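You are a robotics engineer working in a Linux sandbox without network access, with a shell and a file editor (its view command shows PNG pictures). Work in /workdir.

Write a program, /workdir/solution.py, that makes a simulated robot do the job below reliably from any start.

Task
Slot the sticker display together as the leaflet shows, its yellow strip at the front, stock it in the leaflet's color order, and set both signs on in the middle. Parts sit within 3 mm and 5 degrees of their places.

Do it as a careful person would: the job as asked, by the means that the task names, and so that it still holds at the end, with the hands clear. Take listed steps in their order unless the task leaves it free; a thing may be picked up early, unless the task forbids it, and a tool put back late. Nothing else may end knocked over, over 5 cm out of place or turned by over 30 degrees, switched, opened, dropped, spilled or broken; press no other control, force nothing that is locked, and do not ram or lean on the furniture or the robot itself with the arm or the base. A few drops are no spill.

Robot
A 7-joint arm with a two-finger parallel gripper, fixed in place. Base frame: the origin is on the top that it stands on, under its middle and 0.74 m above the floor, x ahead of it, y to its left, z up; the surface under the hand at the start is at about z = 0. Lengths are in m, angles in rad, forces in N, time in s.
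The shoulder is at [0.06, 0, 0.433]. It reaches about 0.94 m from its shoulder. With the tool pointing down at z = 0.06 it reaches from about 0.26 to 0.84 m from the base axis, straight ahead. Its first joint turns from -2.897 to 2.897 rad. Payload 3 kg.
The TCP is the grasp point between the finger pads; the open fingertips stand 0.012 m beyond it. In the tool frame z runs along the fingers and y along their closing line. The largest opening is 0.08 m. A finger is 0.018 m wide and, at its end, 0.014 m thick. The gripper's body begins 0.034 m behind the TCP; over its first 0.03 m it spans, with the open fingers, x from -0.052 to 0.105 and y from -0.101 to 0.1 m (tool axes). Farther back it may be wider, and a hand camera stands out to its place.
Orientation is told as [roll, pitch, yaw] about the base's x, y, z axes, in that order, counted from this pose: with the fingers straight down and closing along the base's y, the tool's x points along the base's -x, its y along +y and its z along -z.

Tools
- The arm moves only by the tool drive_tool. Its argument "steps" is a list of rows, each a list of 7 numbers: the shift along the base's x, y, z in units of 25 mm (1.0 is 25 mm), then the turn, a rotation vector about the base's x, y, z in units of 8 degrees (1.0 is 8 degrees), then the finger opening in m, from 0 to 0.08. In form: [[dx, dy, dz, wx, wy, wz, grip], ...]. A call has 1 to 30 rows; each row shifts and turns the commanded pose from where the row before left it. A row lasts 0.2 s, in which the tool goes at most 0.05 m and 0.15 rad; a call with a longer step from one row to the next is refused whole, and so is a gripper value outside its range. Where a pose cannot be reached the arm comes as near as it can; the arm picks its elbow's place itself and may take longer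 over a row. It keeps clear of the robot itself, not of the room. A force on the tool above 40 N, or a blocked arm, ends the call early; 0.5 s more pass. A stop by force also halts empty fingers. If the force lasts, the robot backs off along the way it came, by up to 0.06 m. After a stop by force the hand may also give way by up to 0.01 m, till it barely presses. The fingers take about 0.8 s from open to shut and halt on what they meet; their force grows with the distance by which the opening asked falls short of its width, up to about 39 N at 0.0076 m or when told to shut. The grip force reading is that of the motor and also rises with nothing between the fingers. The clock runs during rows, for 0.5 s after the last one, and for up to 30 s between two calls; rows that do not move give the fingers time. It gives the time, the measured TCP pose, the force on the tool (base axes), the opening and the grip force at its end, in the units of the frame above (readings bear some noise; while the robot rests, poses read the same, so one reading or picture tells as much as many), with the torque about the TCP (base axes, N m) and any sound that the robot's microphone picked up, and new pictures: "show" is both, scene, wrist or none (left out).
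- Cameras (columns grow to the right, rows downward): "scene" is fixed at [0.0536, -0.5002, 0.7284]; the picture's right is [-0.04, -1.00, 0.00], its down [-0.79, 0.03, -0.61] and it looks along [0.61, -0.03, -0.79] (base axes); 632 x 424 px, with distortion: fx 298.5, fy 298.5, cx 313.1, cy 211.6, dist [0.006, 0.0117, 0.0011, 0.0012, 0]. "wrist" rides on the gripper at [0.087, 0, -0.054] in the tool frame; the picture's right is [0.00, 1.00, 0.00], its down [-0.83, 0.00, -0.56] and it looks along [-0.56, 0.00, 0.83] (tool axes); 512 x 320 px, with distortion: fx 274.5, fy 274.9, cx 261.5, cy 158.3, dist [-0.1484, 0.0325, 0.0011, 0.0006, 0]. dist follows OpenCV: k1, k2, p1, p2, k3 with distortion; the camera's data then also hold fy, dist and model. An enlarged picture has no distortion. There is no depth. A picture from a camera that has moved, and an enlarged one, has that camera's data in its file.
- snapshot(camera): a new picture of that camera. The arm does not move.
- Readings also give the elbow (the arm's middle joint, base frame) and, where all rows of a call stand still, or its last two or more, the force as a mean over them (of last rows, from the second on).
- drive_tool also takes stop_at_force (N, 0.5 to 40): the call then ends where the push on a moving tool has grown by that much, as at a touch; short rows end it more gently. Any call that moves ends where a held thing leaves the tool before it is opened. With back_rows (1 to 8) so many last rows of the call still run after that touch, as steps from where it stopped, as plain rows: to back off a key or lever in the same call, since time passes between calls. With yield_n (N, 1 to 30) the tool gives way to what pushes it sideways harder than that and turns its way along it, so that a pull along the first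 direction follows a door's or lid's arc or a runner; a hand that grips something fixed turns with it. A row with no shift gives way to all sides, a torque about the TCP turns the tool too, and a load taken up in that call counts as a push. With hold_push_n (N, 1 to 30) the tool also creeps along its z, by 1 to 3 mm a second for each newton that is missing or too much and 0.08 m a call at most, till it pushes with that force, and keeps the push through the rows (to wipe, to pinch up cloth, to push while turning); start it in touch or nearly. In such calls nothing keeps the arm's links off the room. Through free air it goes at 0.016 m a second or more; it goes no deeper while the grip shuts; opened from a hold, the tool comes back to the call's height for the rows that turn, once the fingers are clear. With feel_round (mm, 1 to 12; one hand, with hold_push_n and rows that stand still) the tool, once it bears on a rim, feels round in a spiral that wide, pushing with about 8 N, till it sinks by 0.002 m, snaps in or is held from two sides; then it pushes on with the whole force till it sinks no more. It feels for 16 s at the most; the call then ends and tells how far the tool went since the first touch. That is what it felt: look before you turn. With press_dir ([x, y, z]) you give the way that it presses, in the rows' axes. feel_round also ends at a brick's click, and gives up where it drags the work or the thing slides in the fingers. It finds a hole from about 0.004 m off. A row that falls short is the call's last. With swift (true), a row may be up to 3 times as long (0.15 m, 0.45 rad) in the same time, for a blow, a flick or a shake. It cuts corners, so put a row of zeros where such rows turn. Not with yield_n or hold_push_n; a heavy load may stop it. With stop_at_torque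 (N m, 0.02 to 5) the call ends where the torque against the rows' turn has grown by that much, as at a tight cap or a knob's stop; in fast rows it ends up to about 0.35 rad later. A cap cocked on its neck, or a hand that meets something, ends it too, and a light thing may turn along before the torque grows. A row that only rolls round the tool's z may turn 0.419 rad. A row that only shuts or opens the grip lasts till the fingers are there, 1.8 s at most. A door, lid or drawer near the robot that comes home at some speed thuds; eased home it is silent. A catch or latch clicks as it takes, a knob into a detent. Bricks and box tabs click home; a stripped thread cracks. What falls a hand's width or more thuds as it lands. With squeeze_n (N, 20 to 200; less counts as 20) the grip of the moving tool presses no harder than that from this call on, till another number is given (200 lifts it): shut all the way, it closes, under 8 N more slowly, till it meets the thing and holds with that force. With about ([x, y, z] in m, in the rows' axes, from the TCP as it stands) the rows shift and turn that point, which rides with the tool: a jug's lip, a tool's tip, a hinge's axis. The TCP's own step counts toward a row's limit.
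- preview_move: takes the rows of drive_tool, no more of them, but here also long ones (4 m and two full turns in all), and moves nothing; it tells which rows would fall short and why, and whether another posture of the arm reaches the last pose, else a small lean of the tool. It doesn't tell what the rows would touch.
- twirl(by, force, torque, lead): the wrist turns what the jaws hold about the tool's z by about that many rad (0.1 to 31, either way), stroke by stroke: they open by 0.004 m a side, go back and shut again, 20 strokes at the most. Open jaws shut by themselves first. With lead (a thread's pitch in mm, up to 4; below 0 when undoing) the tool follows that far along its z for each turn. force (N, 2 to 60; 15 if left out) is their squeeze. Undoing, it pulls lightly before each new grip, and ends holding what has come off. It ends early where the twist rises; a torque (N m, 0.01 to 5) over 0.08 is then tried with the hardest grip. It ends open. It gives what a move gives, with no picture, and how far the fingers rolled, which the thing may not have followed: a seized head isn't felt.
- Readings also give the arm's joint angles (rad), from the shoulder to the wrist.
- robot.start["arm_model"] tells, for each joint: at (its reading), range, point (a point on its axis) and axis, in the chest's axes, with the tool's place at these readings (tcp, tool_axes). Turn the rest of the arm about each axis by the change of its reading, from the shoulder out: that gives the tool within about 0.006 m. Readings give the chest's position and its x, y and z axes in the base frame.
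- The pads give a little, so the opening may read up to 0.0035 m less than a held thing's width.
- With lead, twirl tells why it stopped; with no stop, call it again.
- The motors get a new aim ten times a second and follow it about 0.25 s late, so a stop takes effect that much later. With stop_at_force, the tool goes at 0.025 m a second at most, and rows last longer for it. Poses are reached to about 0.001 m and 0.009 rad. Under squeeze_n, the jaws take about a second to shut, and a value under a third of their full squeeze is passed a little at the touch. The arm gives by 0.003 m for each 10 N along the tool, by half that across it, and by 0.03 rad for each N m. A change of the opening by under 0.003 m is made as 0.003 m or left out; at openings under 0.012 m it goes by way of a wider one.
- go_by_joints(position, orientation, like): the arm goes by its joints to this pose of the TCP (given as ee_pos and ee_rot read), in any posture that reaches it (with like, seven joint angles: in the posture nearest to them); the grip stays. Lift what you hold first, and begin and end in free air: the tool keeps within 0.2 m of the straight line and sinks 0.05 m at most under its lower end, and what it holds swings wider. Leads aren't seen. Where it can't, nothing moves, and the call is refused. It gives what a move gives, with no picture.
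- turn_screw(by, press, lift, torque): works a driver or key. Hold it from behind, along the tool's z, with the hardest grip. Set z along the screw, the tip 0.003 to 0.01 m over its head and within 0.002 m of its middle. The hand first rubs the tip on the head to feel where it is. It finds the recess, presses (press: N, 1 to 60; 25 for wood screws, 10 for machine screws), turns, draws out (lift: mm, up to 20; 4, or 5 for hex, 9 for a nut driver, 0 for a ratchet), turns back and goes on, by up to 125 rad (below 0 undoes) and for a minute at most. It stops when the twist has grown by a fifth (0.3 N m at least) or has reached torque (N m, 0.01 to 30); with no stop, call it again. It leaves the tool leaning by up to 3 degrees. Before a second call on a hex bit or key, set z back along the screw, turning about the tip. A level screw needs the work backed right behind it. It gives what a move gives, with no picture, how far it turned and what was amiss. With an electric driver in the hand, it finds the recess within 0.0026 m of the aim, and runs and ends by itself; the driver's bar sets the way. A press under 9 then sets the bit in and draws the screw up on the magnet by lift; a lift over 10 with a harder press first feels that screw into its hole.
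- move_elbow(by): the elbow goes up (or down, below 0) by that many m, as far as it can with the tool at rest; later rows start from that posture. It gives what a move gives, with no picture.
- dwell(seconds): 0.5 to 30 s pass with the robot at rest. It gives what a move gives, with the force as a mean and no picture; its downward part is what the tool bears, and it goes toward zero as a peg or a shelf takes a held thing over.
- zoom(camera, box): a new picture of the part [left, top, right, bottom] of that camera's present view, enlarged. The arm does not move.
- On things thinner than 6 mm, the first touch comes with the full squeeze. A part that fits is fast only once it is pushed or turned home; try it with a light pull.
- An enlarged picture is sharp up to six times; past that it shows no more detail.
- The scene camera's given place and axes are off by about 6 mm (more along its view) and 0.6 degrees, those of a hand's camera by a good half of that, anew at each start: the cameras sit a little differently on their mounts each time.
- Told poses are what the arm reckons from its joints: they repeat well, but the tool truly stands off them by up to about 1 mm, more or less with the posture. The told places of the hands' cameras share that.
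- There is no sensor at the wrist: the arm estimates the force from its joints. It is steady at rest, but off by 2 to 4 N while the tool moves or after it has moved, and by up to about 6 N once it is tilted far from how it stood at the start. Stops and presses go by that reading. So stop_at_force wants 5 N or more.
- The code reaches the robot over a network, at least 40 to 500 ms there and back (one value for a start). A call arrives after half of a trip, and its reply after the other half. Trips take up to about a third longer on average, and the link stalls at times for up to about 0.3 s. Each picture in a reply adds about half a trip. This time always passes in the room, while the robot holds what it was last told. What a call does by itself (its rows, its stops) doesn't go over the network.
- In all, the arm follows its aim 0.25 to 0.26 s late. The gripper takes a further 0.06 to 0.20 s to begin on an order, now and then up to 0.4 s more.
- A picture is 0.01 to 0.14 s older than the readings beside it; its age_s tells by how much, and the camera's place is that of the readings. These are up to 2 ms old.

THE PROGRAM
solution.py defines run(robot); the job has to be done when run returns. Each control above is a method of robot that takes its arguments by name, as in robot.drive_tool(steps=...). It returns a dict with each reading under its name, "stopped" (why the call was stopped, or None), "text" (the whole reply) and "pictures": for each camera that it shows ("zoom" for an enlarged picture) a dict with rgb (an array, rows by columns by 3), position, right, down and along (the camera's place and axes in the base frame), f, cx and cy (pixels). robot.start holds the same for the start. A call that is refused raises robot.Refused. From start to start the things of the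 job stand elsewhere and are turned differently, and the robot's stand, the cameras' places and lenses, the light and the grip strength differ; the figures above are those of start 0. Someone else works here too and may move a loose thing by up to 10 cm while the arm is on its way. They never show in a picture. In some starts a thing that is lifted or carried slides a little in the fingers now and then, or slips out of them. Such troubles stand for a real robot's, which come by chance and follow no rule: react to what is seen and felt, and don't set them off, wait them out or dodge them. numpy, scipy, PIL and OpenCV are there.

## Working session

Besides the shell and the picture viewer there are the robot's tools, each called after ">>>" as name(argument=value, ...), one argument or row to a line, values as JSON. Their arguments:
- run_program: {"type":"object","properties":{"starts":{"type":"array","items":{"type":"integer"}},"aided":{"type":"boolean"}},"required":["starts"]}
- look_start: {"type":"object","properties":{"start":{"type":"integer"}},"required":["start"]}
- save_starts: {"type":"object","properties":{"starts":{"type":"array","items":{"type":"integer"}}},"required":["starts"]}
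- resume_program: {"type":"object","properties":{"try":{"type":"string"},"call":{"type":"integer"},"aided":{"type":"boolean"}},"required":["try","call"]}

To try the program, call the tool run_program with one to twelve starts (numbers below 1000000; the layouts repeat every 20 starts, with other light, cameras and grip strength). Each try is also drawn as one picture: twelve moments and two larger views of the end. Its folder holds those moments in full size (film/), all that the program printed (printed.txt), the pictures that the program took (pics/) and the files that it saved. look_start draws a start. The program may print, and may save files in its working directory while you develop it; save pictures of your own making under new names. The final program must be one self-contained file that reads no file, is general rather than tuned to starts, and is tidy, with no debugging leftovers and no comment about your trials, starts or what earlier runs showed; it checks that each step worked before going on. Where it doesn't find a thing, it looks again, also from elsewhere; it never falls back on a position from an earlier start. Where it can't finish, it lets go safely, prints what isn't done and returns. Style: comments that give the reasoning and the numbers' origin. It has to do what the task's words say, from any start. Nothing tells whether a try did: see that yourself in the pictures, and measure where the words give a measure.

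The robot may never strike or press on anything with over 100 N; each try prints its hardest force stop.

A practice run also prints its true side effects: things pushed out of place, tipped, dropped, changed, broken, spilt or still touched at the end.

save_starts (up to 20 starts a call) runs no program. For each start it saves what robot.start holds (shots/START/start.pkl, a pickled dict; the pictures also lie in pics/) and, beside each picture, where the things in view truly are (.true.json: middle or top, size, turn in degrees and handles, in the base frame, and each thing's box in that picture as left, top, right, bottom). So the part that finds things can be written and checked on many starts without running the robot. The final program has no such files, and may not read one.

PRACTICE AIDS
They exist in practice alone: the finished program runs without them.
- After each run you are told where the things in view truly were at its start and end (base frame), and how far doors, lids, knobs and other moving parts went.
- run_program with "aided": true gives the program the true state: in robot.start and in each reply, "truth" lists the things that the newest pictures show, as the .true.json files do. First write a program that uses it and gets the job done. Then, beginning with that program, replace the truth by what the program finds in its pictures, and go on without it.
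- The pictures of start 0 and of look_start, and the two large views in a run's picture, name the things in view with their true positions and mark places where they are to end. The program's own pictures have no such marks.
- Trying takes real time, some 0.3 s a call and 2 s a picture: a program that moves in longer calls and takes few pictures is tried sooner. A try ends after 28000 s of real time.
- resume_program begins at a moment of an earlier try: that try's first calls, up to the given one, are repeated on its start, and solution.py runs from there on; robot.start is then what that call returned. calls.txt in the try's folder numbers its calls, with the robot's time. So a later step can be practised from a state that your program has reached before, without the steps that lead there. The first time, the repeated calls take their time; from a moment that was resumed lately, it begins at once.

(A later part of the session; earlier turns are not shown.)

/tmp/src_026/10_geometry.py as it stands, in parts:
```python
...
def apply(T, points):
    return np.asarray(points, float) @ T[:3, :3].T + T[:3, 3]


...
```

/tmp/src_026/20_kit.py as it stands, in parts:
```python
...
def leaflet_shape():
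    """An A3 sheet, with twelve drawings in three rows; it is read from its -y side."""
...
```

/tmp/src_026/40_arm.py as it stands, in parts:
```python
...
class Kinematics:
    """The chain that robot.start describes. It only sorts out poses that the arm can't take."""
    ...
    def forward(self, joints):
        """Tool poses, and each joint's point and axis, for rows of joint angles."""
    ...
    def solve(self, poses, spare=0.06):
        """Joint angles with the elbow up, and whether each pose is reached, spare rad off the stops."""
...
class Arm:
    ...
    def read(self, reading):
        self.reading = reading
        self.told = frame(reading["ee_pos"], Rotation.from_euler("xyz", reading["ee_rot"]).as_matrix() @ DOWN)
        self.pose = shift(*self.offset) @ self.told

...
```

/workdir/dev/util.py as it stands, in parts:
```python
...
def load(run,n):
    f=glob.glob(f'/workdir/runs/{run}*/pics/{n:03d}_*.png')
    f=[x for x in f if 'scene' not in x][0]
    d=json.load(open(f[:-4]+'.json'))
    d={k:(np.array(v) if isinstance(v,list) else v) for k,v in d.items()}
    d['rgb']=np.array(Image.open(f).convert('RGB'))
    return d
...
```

```bash
cd /workdir && head -c 900 runs/023_start71/calls.txt; echo; grep -c . runs/023_start71/calls.txt; cat dev/hooks.py; cat /tmp/dry.py
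```

```text
1 0.9 s zoom
2 4.1 s drive_tool
3 4.2 s zoom
4 11.2 s drive_tool
5 12.1 s drive_tool
6 12.2 s zoom
7 14.6 s drive_tool
8 14.7 s zoom
9 17.3 s drive_tool
10 17.3 s zoom
11 22.6 s drive_tool
12 22.6 s zoom
13 29.1 s drive_tool
14 29.1 s zoom
15 32.8 s drive_tool
16 32.8 s zoom
17 35.6 s drive_tool
18 35.6 s zoom
19 41.0 s drive_tool
20 41.1 s zoom
21 43.5 s drive_tool
22 47.7 s go_by_joints
23 49.9 s drive_tool
24 49.9 s zoom
25 70.1 s drive_tool
26 72.0 s drive_tool
27 72.1 s zoom
28 76.6 s drive_tool
29 76.7 s zoom
30 78.9 s drive_tool
31 78.9 s zoom
32 80.8 s drive_tool
33 81.9 s drive_tool
34 83.3 s drive_tool
35 83.4 s zoom
36 87.7 s drive_tool
37 87.8 s zoom
38 92.2 s drive_tool
39 93.2 s drive_tool
40 94.9 s drive_tool
41 95.0 s zoom
42 98.2 s drive_tool
43 98.2 s zoom
44 100.1 s drive_tool
45 100.2 s zoom
46 101.8 s drive_tool
47 102.8 s drive_tool
48 104.1 s drive_tool
49 104.2 s 
404

# ---- dev hooks (not part of the final program)
import time as _time, pickle as _pickle, traceback as _tb, os as _os, json as _json
_CFG = _json.load(open('/workdir/dev/cfg.json'))
_CFG.update(_CFG.get('per', {}).get(_os.getcwd().split('start')[-1], {}))
_LOG = open("log.txt", "w"); _JOINTS = open("joints.txt", "w")
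_S = dict(n=0, truth=[], job=None, t0=_time.time(), k=0, sim=0)
class _Stop(BaseException): pass
def log(*a):
    print(f"[{_S['n']:3d} {_S['sim']:4.0f}s]", *a, file=_LOG, flush=True)
def _f(v, k=1000, d=1):
    return "(" + " ".join(f"{x*k:.{d}f}" for x in np.ravel(v)) + ")"
def _six(T):
    s = untwist(T); return _f(s[:3]) + _f(s[3:], 1 / DEG)
class _Robot:
    def __init__(self, r, start): self.r = r; self.start = start; self.Refused = r.Refused
    def __getattr__(self, name):
        fn = getattr(self.r, name)
        def call(**kw):
            if _time.time() - _S['t0'] > _CFG['real']: raise _Stop('watchdog')
            if _S['n'] - _S.get('n0', 0) >= _CFG.get('calls', 1e9): raise _Stop('calls')
            out = fn(**kw); _S['n'] += 1; _S['sim'] = out.get('time_s', _S['sim'])
            if out.get('truth'): _S['truth'] = out['truth']
            if name == 'drive_tool':
                _S['text'] = out['text']
                if out['stopped'] and 'stop_at_force' not in kw or out['stopped'] and 'force' not in str(out['stopped']) and 'touch' not in str(out['stopped']): log('STOPPED', out['stopped'], '|', out['text'][:300].replace('\n', ' '))
            for line in out.get('text', '').split('\n'):
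                if 'sound' in line.lower() or 'heard' in line.lower(): log('SOUND', line)
                if 'leant' in line or 'struck' in line or 'outside' in line: log('LEANT', line, out.get('joint angles'))
            if 'joint angles' in out: print(_S['n'], *out['joint angles'], file=_JOINTS, flush=True)
            return out
        return call
def _wrap(cls, name, after=None, before=None):
    fn = getattr(cls, name)
    def w(self, *a, **k):
        ctx = before(self, *a, **k) if before else None
        try: out = fn(self, *a, **k)
        except Trouble as e:
            if not getattr(e, 'logged', 0):
                log('TROUBLE in', name, ':', e); e.logged = 1
                if 'short' in str(e): log('   goal', _f(a[0][-1][:3, 3]) if name == 'move' else '', 'text', _S['text'].replace('\n', ' ')[:900])
            raise
        if after: after(self, ctx, out, *a, **k)
        return out
    setattr(cls, name, w)
def _state(self):
    return dict(gap=self.arm.gap, error=self.camera.error, gain=self.camera.gain, hand=self.arm.pose, reading={k: v for k, v in self.arm.reading.items() if k in ('ee_pos', 'ee_rot', 'finger_gap', 'time_s', 'joint angles')},
                things={t.name: t.pose for t in self.backdrop() + [self.mat] if t.name != 'holder'}, holders=[(t.shape.size[0], t.pose) for t in self.holders], owners={p.name: p.holder.pose for p in self.parts if p.holder in self.holders}, may_lie=[p.name for p in self.parts if p.may_lie], held_by=self.held_by and tuple(self.held_by), placed=[p.name for p in self.parts if p.placed],
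                held=self.held and self.held.name, bare=self.bare.votes.astype(np.float16), grasp=self.grasp, truth=_S['truth'], mount=self.mount, offset=self.arm.offset, held_gap=self.held_gap, taken_from=self.taken_from,
                sequence=[p.name for p in self.sequence], doubt=[p.name for p in self.parts if p.in_doubt], mishaps=self.mishaps, aim=self.arm.aim, last_seen={p.name: p.last_seen for p in self.parts}, grip=self.arm.grip, ceiling=self.unseen)
def _restore(job, d):
    job.by = {t.name: t for t in job.parts + [job.base, job.leaflet, job.mat, job.table, job.pedestal]}
    for name, pose in d['things'].items(): job.by[name].pose = pose
    job.holders = []
    if job.mat.pose is not None: job.level = job.mat.pose[2, 3]
    owners = d.get('owners') or {p.name: P for p, (l, P) in zip(sorted([p for p in job.parts if p.holder], key=lambda part: -len(part.shape.specks) * part.shape.speck_area), d['holders'])}
    for n, P in owners.items(): job.by[n].holder.pose = P; job.holders.append(job.by[n].holder)
    for n in d.get('may_lie', []): job.by[n].may_lie = True
    job.held_by = d.get('held_by') and Grasp(*d['held_by'])
    for name in d['placed']: job.by[name].placed = True
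    job.held = job.by[d['held']] if d['held'] else None; job.grasp = d['grasp']; job.held_gap = d.get('held_gap', d['gap']); job.taken_from = d.get('taken_from')
    job.camera.error, job.camera.gain, job.unseen = d['error'], d['gain'], d.get('ceiling', 0.135)
    job.mount, job.arm.offset, job.arm.grip = d.get('mount', job.mount), d.get('offset', np.zeros(3)), d.get('grip', OPEN)
    job.bare.votes = d['bare'].astype(float)
    if 'sequence' in d: job.sequence = [job.by[n] for n in d['sequence']]
    for i, p in enumerate(job.sequence[9:-1]): assign(p, i // 3, 2 - i % 3)
    for n in d.get('doubt', []): job.by[n].in_doubt = True
    job.mishaps = list(d.get('mishaps', []))
    for n, v in d.get('last_seen', {}).items(): job.by[n].last_seen = v
def _dump(self, view, name):
    _pickle.dump(dict(_state(self), rgb=view.rgb.astype(np.uint8), told=view.told, f=view.f, centre=view.centre), open(f"{name}{_S['n']:03d}.pkl", "wb"))
_wrap(Bench, 'snap', lambda self, ctx, view, *a, **k: _dump(self, view, 'view'))
def _true(self, part):
    key = {'side': 'side', 'rail': 'rail', 'box': part.name.split()[0]}.get(part.name.split()[1], part.name.split()[0])
    L = _S['truth'] if isinstance(_S['truth'], list) else _S['truth'].get('things', [])
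    L = [t for t in L if key in t['name'] and 'centre' in t]
    if not L or part.pose is None: return ''
    t = min(L, key=lambda t: np.linalg.norm(t['centre'] - part.middle))
    return ' TRUE-est ' + _f(self.base.pose[:3, :3].T @ (t['centre'] - part.middle), d=0) + ' tilt %s/%.0f' % (t.get('tilt'), np.arccos(np.clip(part.pose[2, 2], -1, 1)) / DEG) + ' yaw %.0f' % ((t['yaw'] - heading(part.pose[:3, 0]) / DEG + 45) % 90 - 45)
def _track(self, before, out, part, view, *a):
    if out is False or (out and (apart(before, part.pose)[0] > 0.003 or apart(before, part.pose)[1] > 0.05)):
        log('  track', part.name, out, 'merit %.2f' % _S.get('merit', 0), _six(inverse(before) @ part.pose), _true(self, part))
_wrap(Job, 'track', _track, lambda self, part, view, *a: part.pose)
_refine = refine
def refine(*a):
    _S['merit'] = _refine(*a); return _S['merit']
_fit = fit
def fit(*a):
    out = _fit(*a); _S['share'] = out[0]; return out
_wrap(Bench, 'seek', lambda self, c, out, part, *a, **k: _S.get('started') and log('  seek', part.name, out, out and _f(part.middle), _true(self, part)))
def _sd(self, before, out, view=None):
    d = apart(before, self.base.pose)
    if not out or _S['share'] < 0.8 or d[0] > 0.0007 or d[1] > 0.004: log('  display', out, 'share %.2f' % _S['share'], _six(inverse(before) @ self.base.pose))
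_wrap(Job, 'sight_display', _sd, lambda self, view=None: self.base.pose)
def _sh(self, before, out, view):
    log('  held merit %.2f' % out, _six(inverse(before) @ self.grasp), 'gap %.1f' % (self.arm.gap * 1000), _true(self, self.held))
    if _CFG.get('scene') and self.held:
        v = View(self.robot.start['pictures']['scene'], Camera()); u = v.project(self.held.middle)
        u = np.clip(u, (66, 44), (566, 380)); box = [int(x) for x in np.r_[u - (66, 44), u + (66, 44)]]
        _dump(self, View(self.robot.zoom(camera='scene', box=box)['pictures']['zoom'], Camera()), 'scene')
_wrap(Job, 'sight_held', _sh, lambda self, view: self.grasp)
def _lower(self, c, out, goal, *a):
    T = inverse(self.base.pose); r = self.arm.reading
    log('  lower h=%.1f' % (out * 1000), 'off', _f((T[:3, :3] @ (self.held.pose[:3, 3] - goal[:3, 3]))[:2]), 'F', _f(T[:3, :3] @ r['contact_force'], 1, 0), '' if r['stopped'] else 'free', 'LIMIT' if 'limit' in str(r['stopped']) else '')
_wrap(Job, 'lower', _lower)
def _take(self, c, out, part, grasp):
    log('  took', part.name, _f(grasp.tool[:3, 3], d=0), 'w %.0f open %.0f gap %.1f lean %.0f roll %.0f price %.2f' % (grasp.width * 1000, _S['carry'].opening * 1000, self.arm.gap * 1000, lean_of(self.arm.pose) / DEG, grasp.roll / DEG, _S['carry'].price), 'r %.2f' % np.linalg.norm(self.arm.pose[:2, 3]), c)
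def _pre(self, part):
    _S['started'] = 1; log(part.name.upper(), 'real %.0f cpu %.0f j3 %.1f' % (_time.time() - _S['t0'], _time.process_time(), self.arm.reading['joint angles'][2]))
    _pickle.dump(_state(self), open(f"state{_S['n']:03d}.pkl", "wb"))
    if _CFG.get('until', '-') in part.name: raise _Stop('until')
_wrap(Job, 'take', _take, lambda self, part, plan: _true(self, part))
_wrap(Job, 'advance', None, _pre)
_wrap(Job, 'approach', lambda self, c, out, w: (_S.update(carry=out), out is None and log('  already in place')))
_wrap(Job, 'set_down', lambda self, c, out, goal, *a: log('  parked at', _f(apply(inverse(self.base.pose), goal[:3, 3]), d=0), 'up', goal[2, :3].round(1)))
_wrap(Bench, 'lose', None, lambda self, part: log('  LOST', part.name))
_wrap(Arm, 'unwind', lambda self, c, out: log('  unwound', c, self.reading['joint angles']), lambda self: self.reading['joint angles'])
def _insp(self, c, out, part, views):
    m = frame(part.shape.middle); d = apart(self.nearest_place(part) @ m, part.pose @ m)
    log('  inspect', part.name, 'ok' if out else 'BAD', len(views), 'merit %.2f %.1f mm %.1f deg' % (_S['merit'], d[0] * 1000, d[1] / DEG), _f(apply(inverse(self.base.pose), part.pose[:3, 3]) - np.array(part.place) * MM), _true(self, part))
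_wrap(Job, 'inspect', _insp)
def _refit(self, before, out, part, view):
    if part is _S.get('taking'):
        log('  last look %.2f' % out, _six(inverse(before) @ part.pose), _true(self, part))
_wrap(Job, 'refit', _refit, lambda self, part, view: part.pose)
_wrap(Job, 'close_in', lambda *a: _S.update(taking=None), lambda self, part, plan: _S.update(taking=part))
_mbv = merit_by_view
def merit_by_view(*a):
    out = _mbv(*a); _S.setdefault('finds', []).append(round(float(out), 2)); return out
_wrap(Bench, 'judge', lambda self, c, out, part, *a: log('  STUDIED', part.name, out, _S['finds'], out and ('at ' + _f(apply(inverse(self.base.pose), part.middle), d=0) + ' up %s' % part.pose[2, :3].round(2)), _true(self, part)), lambda self, *a: _S.update(finds=[], merit=0))
_wrap(Job, 'recover', None, lambda self: (_S.update(taking=None), log('  RECOVER', self.held and self.held.name)))
_wrap(Job, 'review', None, lambda self: log('REVIEW'))
_wrap(Job, 'plan', lambda self, c, out, part, *a, **k: (_time.process_time() - c > 2 or not out) and log('  plan', part.name, 'cpu %.1f' % (_time.process_time() - c), out and out.part.name), lambda *a, **k: _time.process_time())
for _n in ('insert', 'hover', 'travel', 'move', 'find', 'make_sure_of'): _wrap(Job, _n)
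# drops on purpose: cfg "drops": {part name or "box": share of the carry}
_travel = Job.travel
def _dropping(self, goal):
    want = _CFG.get('drops', {}); key = self.held and next((k for k in want if k in self.held.name and _S.setdefault('dropped', []).count(k) < want[k] and self.held.name not in _S['dropped']), None)
    if key:
        _S['dropped'] += list({key, self.held.name}); path = self.route(goal); rng = np.random.default_rng(_S['n'])
        k = int(len(path) * rng.uniform(*_CFG.get('where', (0.15, 0.7)))); self.arm.follow(path[:k + 1], pace=0.03); g = self.arm.grip
        self.arm.grip = self.arm.gap + 0.004; self.arm.follow(path[k + 1:k + 3] or path[-1:], pace=0.03); self.arm.set_grip(g)
        log('  DROPPED ON PURPOSE', self.held.name, 'from %.0f mm' % ((self.underside(self.arm.pose) - self.level) * 1000)); self.check_hold()
    _travel(self, goal)
Job.travel = _dropping
_see_to = Job.see_to
Job.see_to = lambda self, part: None if _CFG.get('skip', '-') in part.name else _see_to(self, part)
_run = run
def run(robot):
    start = robot.start
    if 'arm_model' not in start or start['time_s'] > 1:
        def _when(folder, n): return float([l for l in open(f'{folder}/calls.txt') if l.split()[0] == str(n)][0].split()[1])
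        folder, n = min(_CFG['resume'], key=lambda r: abs(_when(*r) - start['time_s'])); _S['n'] = n; _S['n0'] = n
        log('RESUMED', folder, n, start.get('time_s'), start.get('joint angles'))
        start = _pickle.load(open(f'{folder}/start.pkl', 'rb'))
        f = f'{folder}/state{n:03d}.pkl'
        d = _pickle.load(open(f if _os.path.exists(f) else f'{folder}/view{n:03d}.pkl', 'rb'))
        def prepare(job):
            _S['started'] = 1; _restore(job, d); job.arm.read(robot.start if 'ee_pos' in robot.start else dict(start, **d['reading'])); job.arm.aim = job.arm.told
            if _CFG.get('exp'): exec(open(_CFG['exp']).read(), dict(globals(), job=job)); raise _Stop('exp')
        Job.prepare = prepare
    _pickle.dump(start, open('start.pkl', 'wb')); log('CFG', _os.getcwd(), _CFG.get('drops'))
    try: _run(_Robot(robot, start))
    except _Stop as e: log('STOP', e)
    except Exception: log(_tb.format_exc()); raise
    log('END real %.0f' % (_time.time() - _S['t0']))
exec(open('/workdir/dev/off.py').read().split("if __name__")[0])
for run in sys.argv[1:]:
    d0=f'/workdir/runs/{run}'; st=sorted(glob.glob(d0+'/state*.pkl'))
    if not st: print(run,'no state'); continue
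    job,_=load_view(run,int(st[0][-7:-4]),'state')
    print('==',run,[p.name for p in job.parts if p.pose is None])
    if any(p.pose is None for p in job.parts): continue
    dry_run(job,os.environ.get("V"))
```

```bash
cd /workdir && cat src/60_job.py
```

```text
# ----------------------------------------------------------------------------
# The job
# ----------------------------------------------------------------------------

TOUCH = 6           # N; the force reading wanders by up to 4 while the arm moves
SEATED = 0.004      # half the shortest way in (a slot's 8 mm): a part that touches lower than this is home
SLID = 0.0075       # one that stops twice this low, past all rims, is home too: it has slid down between the pads
TIME_ALLOWED = 2100 # s, three times what the job takes


class Job(Bench):
    def __init__(self, robot):
        super().__init__(robot)
        self.structure, self.stock, (small, header) = frame_parts(), boxes(), signs()
        small.carrier, header.carrier = self.structure[4], self.structure[7]
        self.sequence = self.structure + [small, *self.stock.values(), header]
        self.parts = list(self.sequence)

    # ---- keeping track

    def refit(self, part, view):
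        """Brings a resting part's pose up to date, if the view bears that out. Returns the merit."""
        before = part.pose
        merit = refine(part, [view], self.backdrop(part), inverse(part.pose) @ frame(part.middle),
                       [0.002, 0.002, 0, 0, 0, 0.03], [0.008, 0.008, 0, 0, 0, 0.12])
        part.pose = part.pose if merit > GOOD else before
        return merit

    def track(self, part, view, exactly=True):
        """Checks a resting part against a view. Returns whether it is there, or None if the view can't tell."""
        if not view.shows(view.project(apply(part.pose, part.shape.corners))).any():
            return None
        match, seen = agreement(part, [view], self.backdrop(part))
        if seen < 0.4:
            return None
        if match > 0.4 and not exactly or self.refit(part, view) > GOOD:
            return True
        return None if match > 0 else False

    def notice(self, view):
        """Checks the loose parts against a view: someone may have moved one, out of sight or into it."""
        for part in self.parts:
            if part.pose is None or part.placed or part is self.held:
                continue
            distance = np.linalg.norm((part.middle - self.arm.pose[:3, 3])[:2])
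            there = self.track(part, view, distance < 0.13)
            if there is False:
                self.lose(part)
            elif there is None and distance < 0.25:
                if (np.linalg.norm(self.stray_colour(part, [view]) - part.middle, axis=1) < 0.13).sum() > 100:
                    self.seek(part, [view], SURE, part.stances[:1])
        for part in self.parts:
            if part.pose is None:
                self.seek(part, [view], SURE)
        self.bare.add(view, self.things())

    def make_out(self, part, views):
        """Whether these views show the part for sure, or else a close look at the two largest patches of its colour does."""
        if self.seek(part, views, SURE):
            return True
        spots = self.stray_colour(part, views)
        for _ in range(2):
            if len(spots) < 10:
                break
            some = spots[::1 + len(spots) // 200]
            company = np.linalg.norm(some[:, None] - some, axis=2) < 0.04
            spot = some[company[company.sum(1).argmax()]].mean(0)
            if self.study(part, spot):
                return True
            spots = spots[np.linalg.norm(spots - spot, axis=1) > 0.08]
        return False

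    def find(self, part):
        """Looks round where the part was last seen, then all over the mat."""
        part.may_lie = True
        for azimuth in (0, 120, 240) if part.last_seen is not None else ():
            view = self.look_at(part.last_seen, heading(part.last_seen) / DEG + azimuth, 75, 0.38)
            if view and self.make_out(part, [view]):
                return
        part.last_seen = None
        if not any(self.make_out(part, self.sweep(turned)) for turned in (0, 60)):
            raise Trouble(f"the {part.name} was not found")

    def sight_display(self, view=None):
        """Refits the base together with what is on it, as the arm's reckoning differs from pose to pose.
        Returns False if it had to be searched for."""
        group = [self.base] + [part for part in self.parts if part.placed]
        seats = [inverse(self.base.pose) @ thing.pose for thing in group]

        def fits(view):
            spread = [0.0015, 0.0015, 0.0005, 0.0005, 0.0005, 0.005]
            return fit(group, [view], self.backdrop(*group), self.base.pose, spread, (5, 3, 2, 2))[0] > 0.5

        if view and fits(view):
            return True
        for azimuth in (90, 30, 150):
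            view = self.look_at(self.base.middle, self.facing + azimuth, 70, 0.4)
            if view and fits(view):
                return False
            merit, pose = search(self.base, [view] if view else [], self.backdrop(*group), [stance(self.base.shape, np.eye(4))],
                                 within(self.base.middle, 0.25, lambda points: self.level))
            if merit > LIKELY:
                for thing, seat in zip(group, seats):
                    thing.pose = frame([*pose[:2, 3], self.base.pose[2, 3]]) @ turn(EZ, heading(pose[:3, 0])) @ seat
                if fits(view):
                    return False
        raise Trouble("the display is not where it was")

    def sight_held(self, view):
        """Finds how the part sits in the fingers: it can slide and swivel between the pads, but little else."""
        part = self.held
        merit = refine(part, [view], self.backdrop(part), self.grasp,
                       [0.001, 0.0002, 0.0005, 0.003, 0.008, 0.003], [0.005, 0.0002, 0.005, 0.003, 0.08, 0.003],
                       [shift(z=-drop * MM) @ part.pose for drop in (5, 10, 15)]
                       + [self.arm.pose @ turn(EY, swivel * DEG) @ inverse(self.grasp) for swivel in (-5, 5)])
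        self.grasp = inverse(part.pose) @ self.arm.pose
        return merit

    def inspect(self, part, views):
        """Whether the views bear out that the part is in its place."""
        before = part.pose
        if refine(part, views, self.backdrop(part), frame(part.shape.middle),
                  [0.001, 0.0007, 0.0005, 0.005, 0.005, 0.01], [0.005, 0.002, 0.005, 0.05, 0.05, 0.03]) < GOOD:
            part.pose = before
            return False
        self.tell_from_twin(part, views)
        return self.sits_right(part)

    def confirm(self, part, went_well):
        """Checks a part that has just been let go. The view from above may mislead,
        so it is enough only for a part that went straight in."""
        place, views = self.nearest_place(part), []
        seat = inverse(self.base.pose) @ shift(z=place[2, 3] - part.pose[2, 3]) @ part.pose
        for azimuth in (None, 50, 130):
            view = self.snap() if azimuth is None else self.look_at(part.middle, self.facing + azimuth, 56, 0.26)
            if view and self.sight_display(view):
                views.append(view)
                part.pose = self.base.pose @ seat
                if (went_well or azimuth) and self.inspect(part, views):
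                    return True
        part.in_doubt = True
        return False

    def places(self, part):
        """The poses in which the part is in its place."""
        place = self.base.pose @ shift(*np.array(part.place) * MM)
        if part.carrier and part.carrier.placed:    # a rail has some play in its notches
            place = place @ shift(y=apply(inverse(place), apply(part.carrier.pose, part.carrier.shape.size[2] * EZ))[1])
        return [place @ turn(EZ, angle * DEG) for angle in part.turns]

    def nearest_place(self, part):
        return min(self.places(part), key=lambda place: apart(place, part.pose)[1])

    def sits_right(self, part):
        """The task allows 3 mm and 5 degrees; a fifth of that is kept for the error of the measure."""
        middle = frame(part.shape.middle)
        distance, angle = apart(self.nearest_place(part) @ middle, part.pose @ middle)
        return distance < 0.0024 and angle < 4 * DEG

    # ---- choosing what to do

    def parking(self, part, rests, needed):
        """Stops on bare mat. If the part has to make room for some hands, it may stay at those that do so."""
        def appeal(spots):
            """Easy reach, room for the hand beside the display, and not by the table's edge in front of it."""
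            on_base = apply(inverse(self.base.pose), spots)
            cost = (3 * np.maximum(0, abs(np.linalg.norm(spots, axis=1) - 0.56) - 0.12)
                    + np.maximum(0, 0.21 - np.linalg.norm(on_base, axis=1)) + 2 * np.maximum(0, -0.07 - on_base[:, 1]))
            if needed:
                nearest = np.min([np.linalg.norm((spots - tool[:3, 3])[:, :2], axis=1) for tool, _ in needed], axis=0)
                cost += 2.5 * np.maximum(0, 0.17 - nearest)
            return -0.2 * cost

        def makes_room(pose):
            points = apply(pose, part.shape.skin[::8])
            return all(distances_to_blocks(apply(inverse(tool), points), hand_blocks(gap)).min() > 0.015 for tool, gap in needed)

        return [Stop(pose, 0.4 - 10 * merit + 0.5 * apart(pose, part.pose)[0],
                     CARRY_PRICE * (k > 0) if needed is not None and makes_room(pose) else np.inf)
                for k, resting in enumerate(rests)
                for pose, merit in self.bare.free_poses(part.shape, stance(part.shape, resting), self.things(part), appeal)]

    def in_holders(self, part):
        """Stops on end in the empty holders, for a fallen plate. It is put there leaning, so it settles a known way."""
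        poses = [turn(EZ, yaw) @ turn(axis, part.prop_lean * DEG) @ stance(part.shape, on_end)
                 for yaw, axis, on_end in itertools.product((0, np.pi), (EX, -EX), ON_END)]
        return [Stop(other.holder.pose @ pose, 0.5, np.inf, "holder") for other in self.parts for pose in poses
                if other.holder in self.holders and (other.placed or other is part)]

    def plan(self, part, needed=None, pinned=()):
        """The next carry toward getting the part to its place, or only out of the way of some needed hands.
        It may be that of a neighbour that has to make room first. None if there is no way."""
        grasps = [self.held_by._replace(tool=self.grasp, width=self.held_gap + 0.001, roll=0)] if self.held else part.grasps
        stops = [Stop(place, 0, 0, "home") for place in self.places(part)] if needed is None else []
        carry = stops and Chains(self, part, grasps, stops, []).first_carry()
        if carry and carry.price < 2 * CARRY_PRICE:     # no longer chain can be cheaper
            return carry
        stops += self.parking(part, [UPRIGHT] if part.upright else part.rests, needed)
        if part.prop_lean and not part.upright and needed is None:
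            stops += self.in_holders(part)
        carry = self.first_of_chain(part, grasps, stops, needed, pinned)
        if carry or part.upright or self.held:
            return carry
        # No grasp fits it squarely as it leans there. Let go on bare mat, it will lie flat.
        # If it is propped up, the fingertips may reach lower than it does.
        raised = shift(z=np.clip(part.bottom - self.level, 0, 0.015))
        stops = [stop._replace(kind="dump", pose=raised @ stop.pose)
                 for stop in self.parking(part, [frame(axes=part.pose[:3, :3])], needed or [])]
        grasps = rough_grasps(part, self.floor(part.middle), self.base.pose[:3, 0])
        return self.first_of_chain(part, grasps, stops, needed, pinned)

    def first_of_chain(self, part, grasps, stops, needed, pinned):
        """Pinned parts stay where they are: they wait for this one, or can't be moved."""
        pinned = [*pinned, part]
        while grasps and stops:
            loose = [other for other in self.parts if not (other.placed or other in pinned or self.held or len(pinned) > 3)]
            carry = Chains(self, part, grasps, stops, loose).first_carry()
            if not carry or not carry.blockers:
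                return carry
            if first := self.plan(carry.blockers[0], (needed or []) + carry.hands, pinned):
                return first
            pinned.append(carry.blockers[0])
        return None

    # ---- taking and putting

    def make_sure_of(self, part):
        if part.pose is not None and part.in_doubt:
            spot = part.middle
            if np.linalg.norm(spot - self.base.middle) < 0.15:      # what went wrong there may have moved the display
                self.sight_display()
            if not self.study(part, spot):
                part.last_seen = spot
        if part.pose is None:
            self.find(part)
        if part.in_doubt and not self.study(part, part.middle):
            raise Trouble(f"the {part.name} could not be made out")

    def approach(self, wanted):
        """Looks from above the grasp till the plan stands, and returns its first carry.
        None if the part turns out to be in its place."""
        self.unwind()
        for attempt in range(7):
            for part in self.parts:
                # What has gone from sight may now stand in the hand's way.
                if part is wanted or part.pose is None and part.last_seen is not None:
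                    self.make_sure_of(part)
            if self.sits_right(wanted):
                return None
            carry = self.plan(wanted)
            if carry is None:
                wanted.in_doubt = True
                raise Trouble(f"there is no way to grip the {wanted.name}")
            if carry.part.in_doubt:
                self.make_sure_of(carry.part)
                continue
            over = self.aloft(carry.grasp.over(carry.part.pose, 0.02))
            distance, angle = apart(self.arm.pose, over)
            self.arm.grip = carry.opening
            if attempt and distance < 0.03 and angle < 0.3:
                return carry
            self.travel(over)
            self.notice(self.snap())
        raise Trouble(f"the {wanted.name} does not keep still")

    def close_in(self, part, grasp):
        """Comes down till the fingertips are just over the part, and looks once more."""
        near = grasp.over(part.pose, 0.02)
        self.move(self.column(near, (self.arm.pose - near)[2, 3])[::-1] + [near], pace=0.03)
        view = self.snap()
        if agreement(part, [view], self.backdrop(part))[1] > 0.4 and self.refit(part, view) < POOR:
            part.in_doubt = True
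        distance, angle = apart(near, grasp.over(part.pose, 0.02))
        if part.in_doubt or distance > 0.004 or angle > 4 * DEG:
            raise Trouble("it is not where it was seen")

    def take(self, part, grasp):
        """Grips the part and lifts it."""
        arm, tool = self.arm, grasp.over(part.pose)
        try:
            self.move([grasp.over(part.pose, 0.015), shift(z=grasp.feel) @ tool], pace=0.005, stop_at_force=2 * TOUCH)
            if grasp.feel:
                arm.follow([shift(z=-grasp.feel) @ tool], pace=0.001, stop_at_force=TOUCH)
            arm.set_grip(0.0, squeeze_n=200 if part.firm else 20)       # no limit, or the least that the gripper offers
            if not max(grasp.width - 0.0045, 0.0006) < arm.gap < grasp.width + 0.002:
                raise Trouble(f"the fingers closed to {arm.gap / MM:.0f} mm")
        except Trouble:
            self.mishaps.append(tool)
            part.in_doubt = True
            raise
        # The pads centre the part and square it; the rest of the hand's error stays in the grasp.
        self.grasp = grasp.tool @ twist(untwist(inverse(tool) @ arm.pose) * [1, 0, 1, 0, 1, 0])
        self.held, self.held_by, self.held_gap, self.taken_from = part, grasp, arm.gap, part.pose
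        self.move(self.column(arm.pose, 0.02), pace=0.008)
        # What stands by itself is better put back than carried with half the pads off it.
        if not (part.holder or part.carrier):
            self.sight_held(self.snap())
            if apart(self.grasp, grasp.tool)[0] > 0.007:
                self.set_down(self.taken_from, grasp.gap)
                raise Trouble("it slid in the fingers")

    def hover(self, pose):
        """Holds the part at this pose. Returns a view of what is below, and whether it shows the part for certain."""
        arm, over = self.arm, pose @ self.grasp
        if np.linalg.norm((arm.pose - over)[:2, 3]) < 0.01 and apart(arm.pose, over)[1] < 0.2:
            self.move([shift(z=max(0, (over - arm.pose)[2, 3])) @ arm.commanded, over], pace=0.01)
        else:
            self.travel(over)
        view = self.snap()
        return view, self.sight_held(view) > POOR

    def beside(self, goal, offsets):
        """The goal, moved by these frames about its own origin and along the display's axes."""
        site = frame(goal[:3, 3], self.base.pose[:3, :3])
        return site @ offsets @ inverse(site) @ goal

    def lower(self, goal, way, aside=(0, 0, 0), landed_at=None):
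        """Brings the held part down a way, so many mm aside, till it touches. If it has landed on something, it is
        lifted off that first. Returns how far it is above the goal."""
        lift, touched = ([], []) if landed_at is None else ([shift(z=0.002) @ self.arm.commanded], [landed_at / MM])
        path = self.beside(goal, shift(*np.multiply(aside, MM)) @ way.frames(touched)) @ self.grasp
        self.arm.follow([*lift, *path], pace=0.005, stop_at_force=TOUCH)
        self.check_hold()
        return (self.held.pose - goal)[2, 3]

    def work_in(self, goal, way):
        """The tightest fits leave 0.4 mm a side, and the arm's aim has steps of 1 mm. So a part that lands on a rim
        is tried a little to one side. Returns how far it stayed above the goal: at first, and in the end."""
        aside, nudges = np.zeros(3), [sign * nudge for nudge in way.nudges for sign in (1, -1)]
        first = height = self.lower(goal, way)
        # A stop where there is no rim may be the force reading's own doing.
        tries = [aside] * int(min(abs(height / MM - rim) for rim in way.rims) > 2.5) + nudges
        while height > SEATED and tries:
            before, nudge = height, tries.pop(0)
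            height = self.lower(goal, way, aside + nudge, height)
            if height < before - 0.003:     # past one rim, on to the next
                aside, tries = aside + nudge, list(nudges)
            elif height < min(SLID, (min(way.rims) - 2.5) * MM):
                return first, 0.0
        return first, height

    def insert(self, part, goal):
        """Brings the held part home, with a new look before each round of tries. Returns whether it went straight in."""
        seat = inverse(self.base.pose) @ goal
        for attempt in range(3):
            view, seen = self.hover(self.beside(self.base.pose @ seat, shift(z=0.012) @ part.way.frames()[0]))
            if not seen:
                raise Trouble("it is not seen in the fingers")
            if self.sight_display(view):
                first, last = self.work_in(self.nearest_place(part), part.way)
                if last <= SEATED:
                    return abs(first) < 0.0015 and not attempt
        self.mishaps.append(self.base.pose @ seat @ self.grasp)
        raise Trouble(f"the {part.name} does not go in")

    def set_down(self, goal, gap, way=STRAIGHT_DOWN):
        """Lowers the held part to a pose on the floor. It settles there, however it sat in the fingers."""
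        part = self.held
        if not len(way.nudges):
            self.lower(goal, way)
        elif self.work_in(goal, way)[1] > SEATED:
            self.mishaps.append(goal @ self.grasp)
            raise Trouble("it does not go into the holder")
        self.let_go(gap)
        part.pose = goal

    def let_go(self, gap):
        leaving, self.held = self.held_by.leaving(self.held.pose), None
        self.arm.set_grip(gap)
        off = leaving @ self.arm.commanded
        self.move([off] + self.column(off, 0.06), pace=0.015)

    def advance(self, wanted):
        """One carry toward getting this part into its place."""
        carry = self.approach(wanted)
        if carry is None:
            wanted.placed = True
            return
        part, grasp, goal, kind = carry.part, carry.grasp, carry.stop.pose, carry.stop.kind
        self.close_in(part, grasp)
        self.take(part, grasp)
        if kind == "home":
            went_well = self.insert(part, goal)
            self.let_go(grasp.gap)
            part.placed = self.confirm(part, went_well)
        else:
            view, seen = self.hover(shift(z=0.03) @ goal)
            self.notice(view)
            self.set_down(goal, grasp.gap, INTO_HOLDER if kind == "holder" else STRAIGHT_DOWN)
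            part.in_doubt = kind != "mat" or not seen
            if kind == "dump":      # a setback, or it might go on for ever
                raise Trouble("it cannot be gripped squarely")

    def recover(self):
        """After a step that failed: leaves the hand empty and in free air."""
        arm = self.arm
        if not self.held:
            arm.set_grip(max(arm.grip, arm.gap + 0.008, 0.0122))
        arm.follow(self.column(arm.commanded, (self.aloft(arm.pose) - arm.pose)[2, 3]), pace=0.015)
        self.check_hold()
        if self.held:
            carry = self.plan(self.held, needed=[])
            goal = carry.stop.pose if carry else self.taken_from
            self.travel(shift(z=0.03) @ goal @ self.grasp)
            self.held.in_doubt = True
            self.set_down(goal, max(self.held_gap + 0.01, 0.0122))

    def see_to(self, part):
        """Tries till the part is in its place, or six tries have gone wrong."""
        reason, setbacks = "it does not sit right", 0
        for _ in range(14):
            if part.placed or setbacks == 6:
                break
            if self.arm.reading["time_s"] > TIME_ALLOWED:
                reason = "the time is up"
                break
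            try:
                if self.held:
                    self.recover()
                self.advance(part)
            except Trouble as trouble:
                reason, setbacks = str(trouble), setbacks + 1
                with contextlib.suppress(Trouble):
                    self.recover()
        if not part.placed:
            print(f"The {part.name} is given up for now: {reason}.")

    def review(self):
        """Looks the whole display over from two sides. A part in doubt gets views of its own."""
        views = [self.look_at(self.around(0, 0, 0.05), self.facing + azimuth, 56, 0.3) for azimuth in (55, 125)]
        views = [view for view in views if view and self.sight_display(view)]
        for part in self.parts:
            if part.placed and views and agreement(part, views, self.backdrop(part))[1] > 0.4:
                before = part.pose
                if self.inspect(part, views) or self.confirm(part, False):
                    continue
                if part in self.structure:      # the rest pins it by now
                    part.pose = before
                    print(f"The {part.name} may be out of its place.")
                else:
                    part.placed = False

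    def prepare(self):
        """Finds everything, and lists the parts in the order of the leaflet's steps."""
        views = self.survey()
        self.find_parts(views)
        order = self.read_leaflet()
        self.sequence[9:-1] = [assign(self.stock[order[row, column]], row, column) for row in range(3) for column in (2, 1, 0)]

    def assemble(self):
        for part in self.sequence:
            self.see_to(part)
            if part in self.structure and not part.placed:      # all that follows rests on it
                return
        self.review()
        for part in self.sequence:
            self.see_to(part)

    def withdraw(self):
        with contextlib.suppress(Trouble):
            self.recover()
            self.travel(self.aloft(self.arm.pose, 0.1))


def run(robot):
    job = Job(robot)
    try:
        job.prepare()
        job.assemble()
    except Trouble as trouble:
        print(f"Stopped: {trouble}.")
    job.withdraw()
    left = [part.name for part in job.sequence if not part.placed]
    print("Not in place: " + ", ".join(left) + "." if left else "The display is built, stocked and signed.")
```

```bash
cd /workdir && cat > /tmp/fb.py <<'E'
exec(open('/workdir/dev/off.py').read().split("if __name__")[0])
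S=np.array([(0,-0.01,.05),(0,0.04,.05),(0,0.085,.05),(.05,.09,.04),(.1,.085,.035),(.14,.07,.04),(.18,.04,.05),(.22,0,.06),(.27,0,.06),(.32,0,.06)])
def cen(K,J):
    T,P,A=K.forward(J); return T,P[:,None,5]-S[:,:1]*A[:,None,4]+S[:,1:2]*A[:,None,5]
for run in sorted(glob.glob('/workdir/runs/023_*')):
    K=Kinematics(pickle.load(open(run+'/start.pkl','rb')))
    J=[];L=None
    for f in sorted(glob.glob(run+'/view*.pkl')):
        d=pickle.load(open(f,'rb'))
        if 'reading' in d: J.append(d['reading']['joint angles']); L=d['things'].get('leaflet',L)
    if not J: print(run,'none'); continue
    J=np.array(J); T,C=cen(K,J); J2,ok=K.solve(T); _,C2=cen(K,J2)
    pts=apply(L,leaflet_shape().skin)
    dist=lambda C: (np.linalg.norm(C[:,:,None]-pts,axis=3).min(2)-S[:,2]).min(1)
    dev=np.linalg.norm(C-C2,axis=2)[:,2]
    d1,d2=dist(C),dist(C2)
    o=np.argsort(d1)[:4]
    print(run[-2:],len(J),'dev',np.percentile(dev*1000,[50,90,100]).round(),'j3',np.percentile(J[:,2],[0,50,100]).round(1),'min',(d1[o]*1000).round(),'model',(d2[o]*1000).round(),'modelmin',round(d2.min()*1000))
E
python3 /tmp/fb.py
```

```text
61 124 dev [12. 42. 81.] j3 [-0.8 -0.1  0.9] min [32. 36. 37. 37.] model [32. 29. 22. 24.] modelmin 22
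63 116 dev [ 16.  80. 162.] j3 [-1.3 -0.   2.5] min [51. 58. 64. 64.] model [20. 55. 34. 72.] modelmin 20
64 43 dev [ 15.  56. 161.] j3 [-1.7 -0.1  1.2] min [95. 95. 96. 96.] model [38. 44. 81. 81.] modelmin 38
65 118 dev [ 18.  46. 135.] j3 [-1.   0.2  2.6] min [35. 60. 61. 63.] model [43. 30. 33. 35.] modelmin 30
66 115 dev [ 21.  69. 128.] j3 [-1.  -0.   0.7] min [30. 30. 39. 57.] model [19. 18. 37. 55.] modelmin 18
67 149 dev [ 22.  56. 134.] j3 [-1.1  0.1  2.6] min [18. 60. 62. 62.] model [24. 24. 26. 34.] modelmin 24
69 131 dev [ 21.  48. 111.] j3 [-1.2 -0.2  1.2] min [11. 11. 12. 41.] model [34.  7.  7. 36.] modelmin 7
70 133 dev [ 20.  69. 187.] j3 [-1.1 -0.2  0.3] min [12. 14. 34. 44.] model [11. 13. 29. 32.] modelmin 11
71 131 dev [18. 40. 80.] j3 [-1.  -0.   0.9] min [-9. 23. 24. 30.] model [-9. 10. 11. 31.] modelmin -9
72 116 dev [ 35.  63. 196.] j3 [-1.1 -0.4  0.5] min [12. 47. 50. 51.] model [14. 41. 36. 45.] modelmin 14
73 133 dev [ 18.  61. 160.] j3 [-1.6  0.   0.6] min [10. 30. 31. 44.] model [15. 12. 13. 35.] modelmin 12
76 120 dev [ 30.  77. 146.] j3 [-1.2 -0.4  0.5] min [ 9. 10. 52. 56.] model [11. 12. 53. 42.] modelmin 11
```

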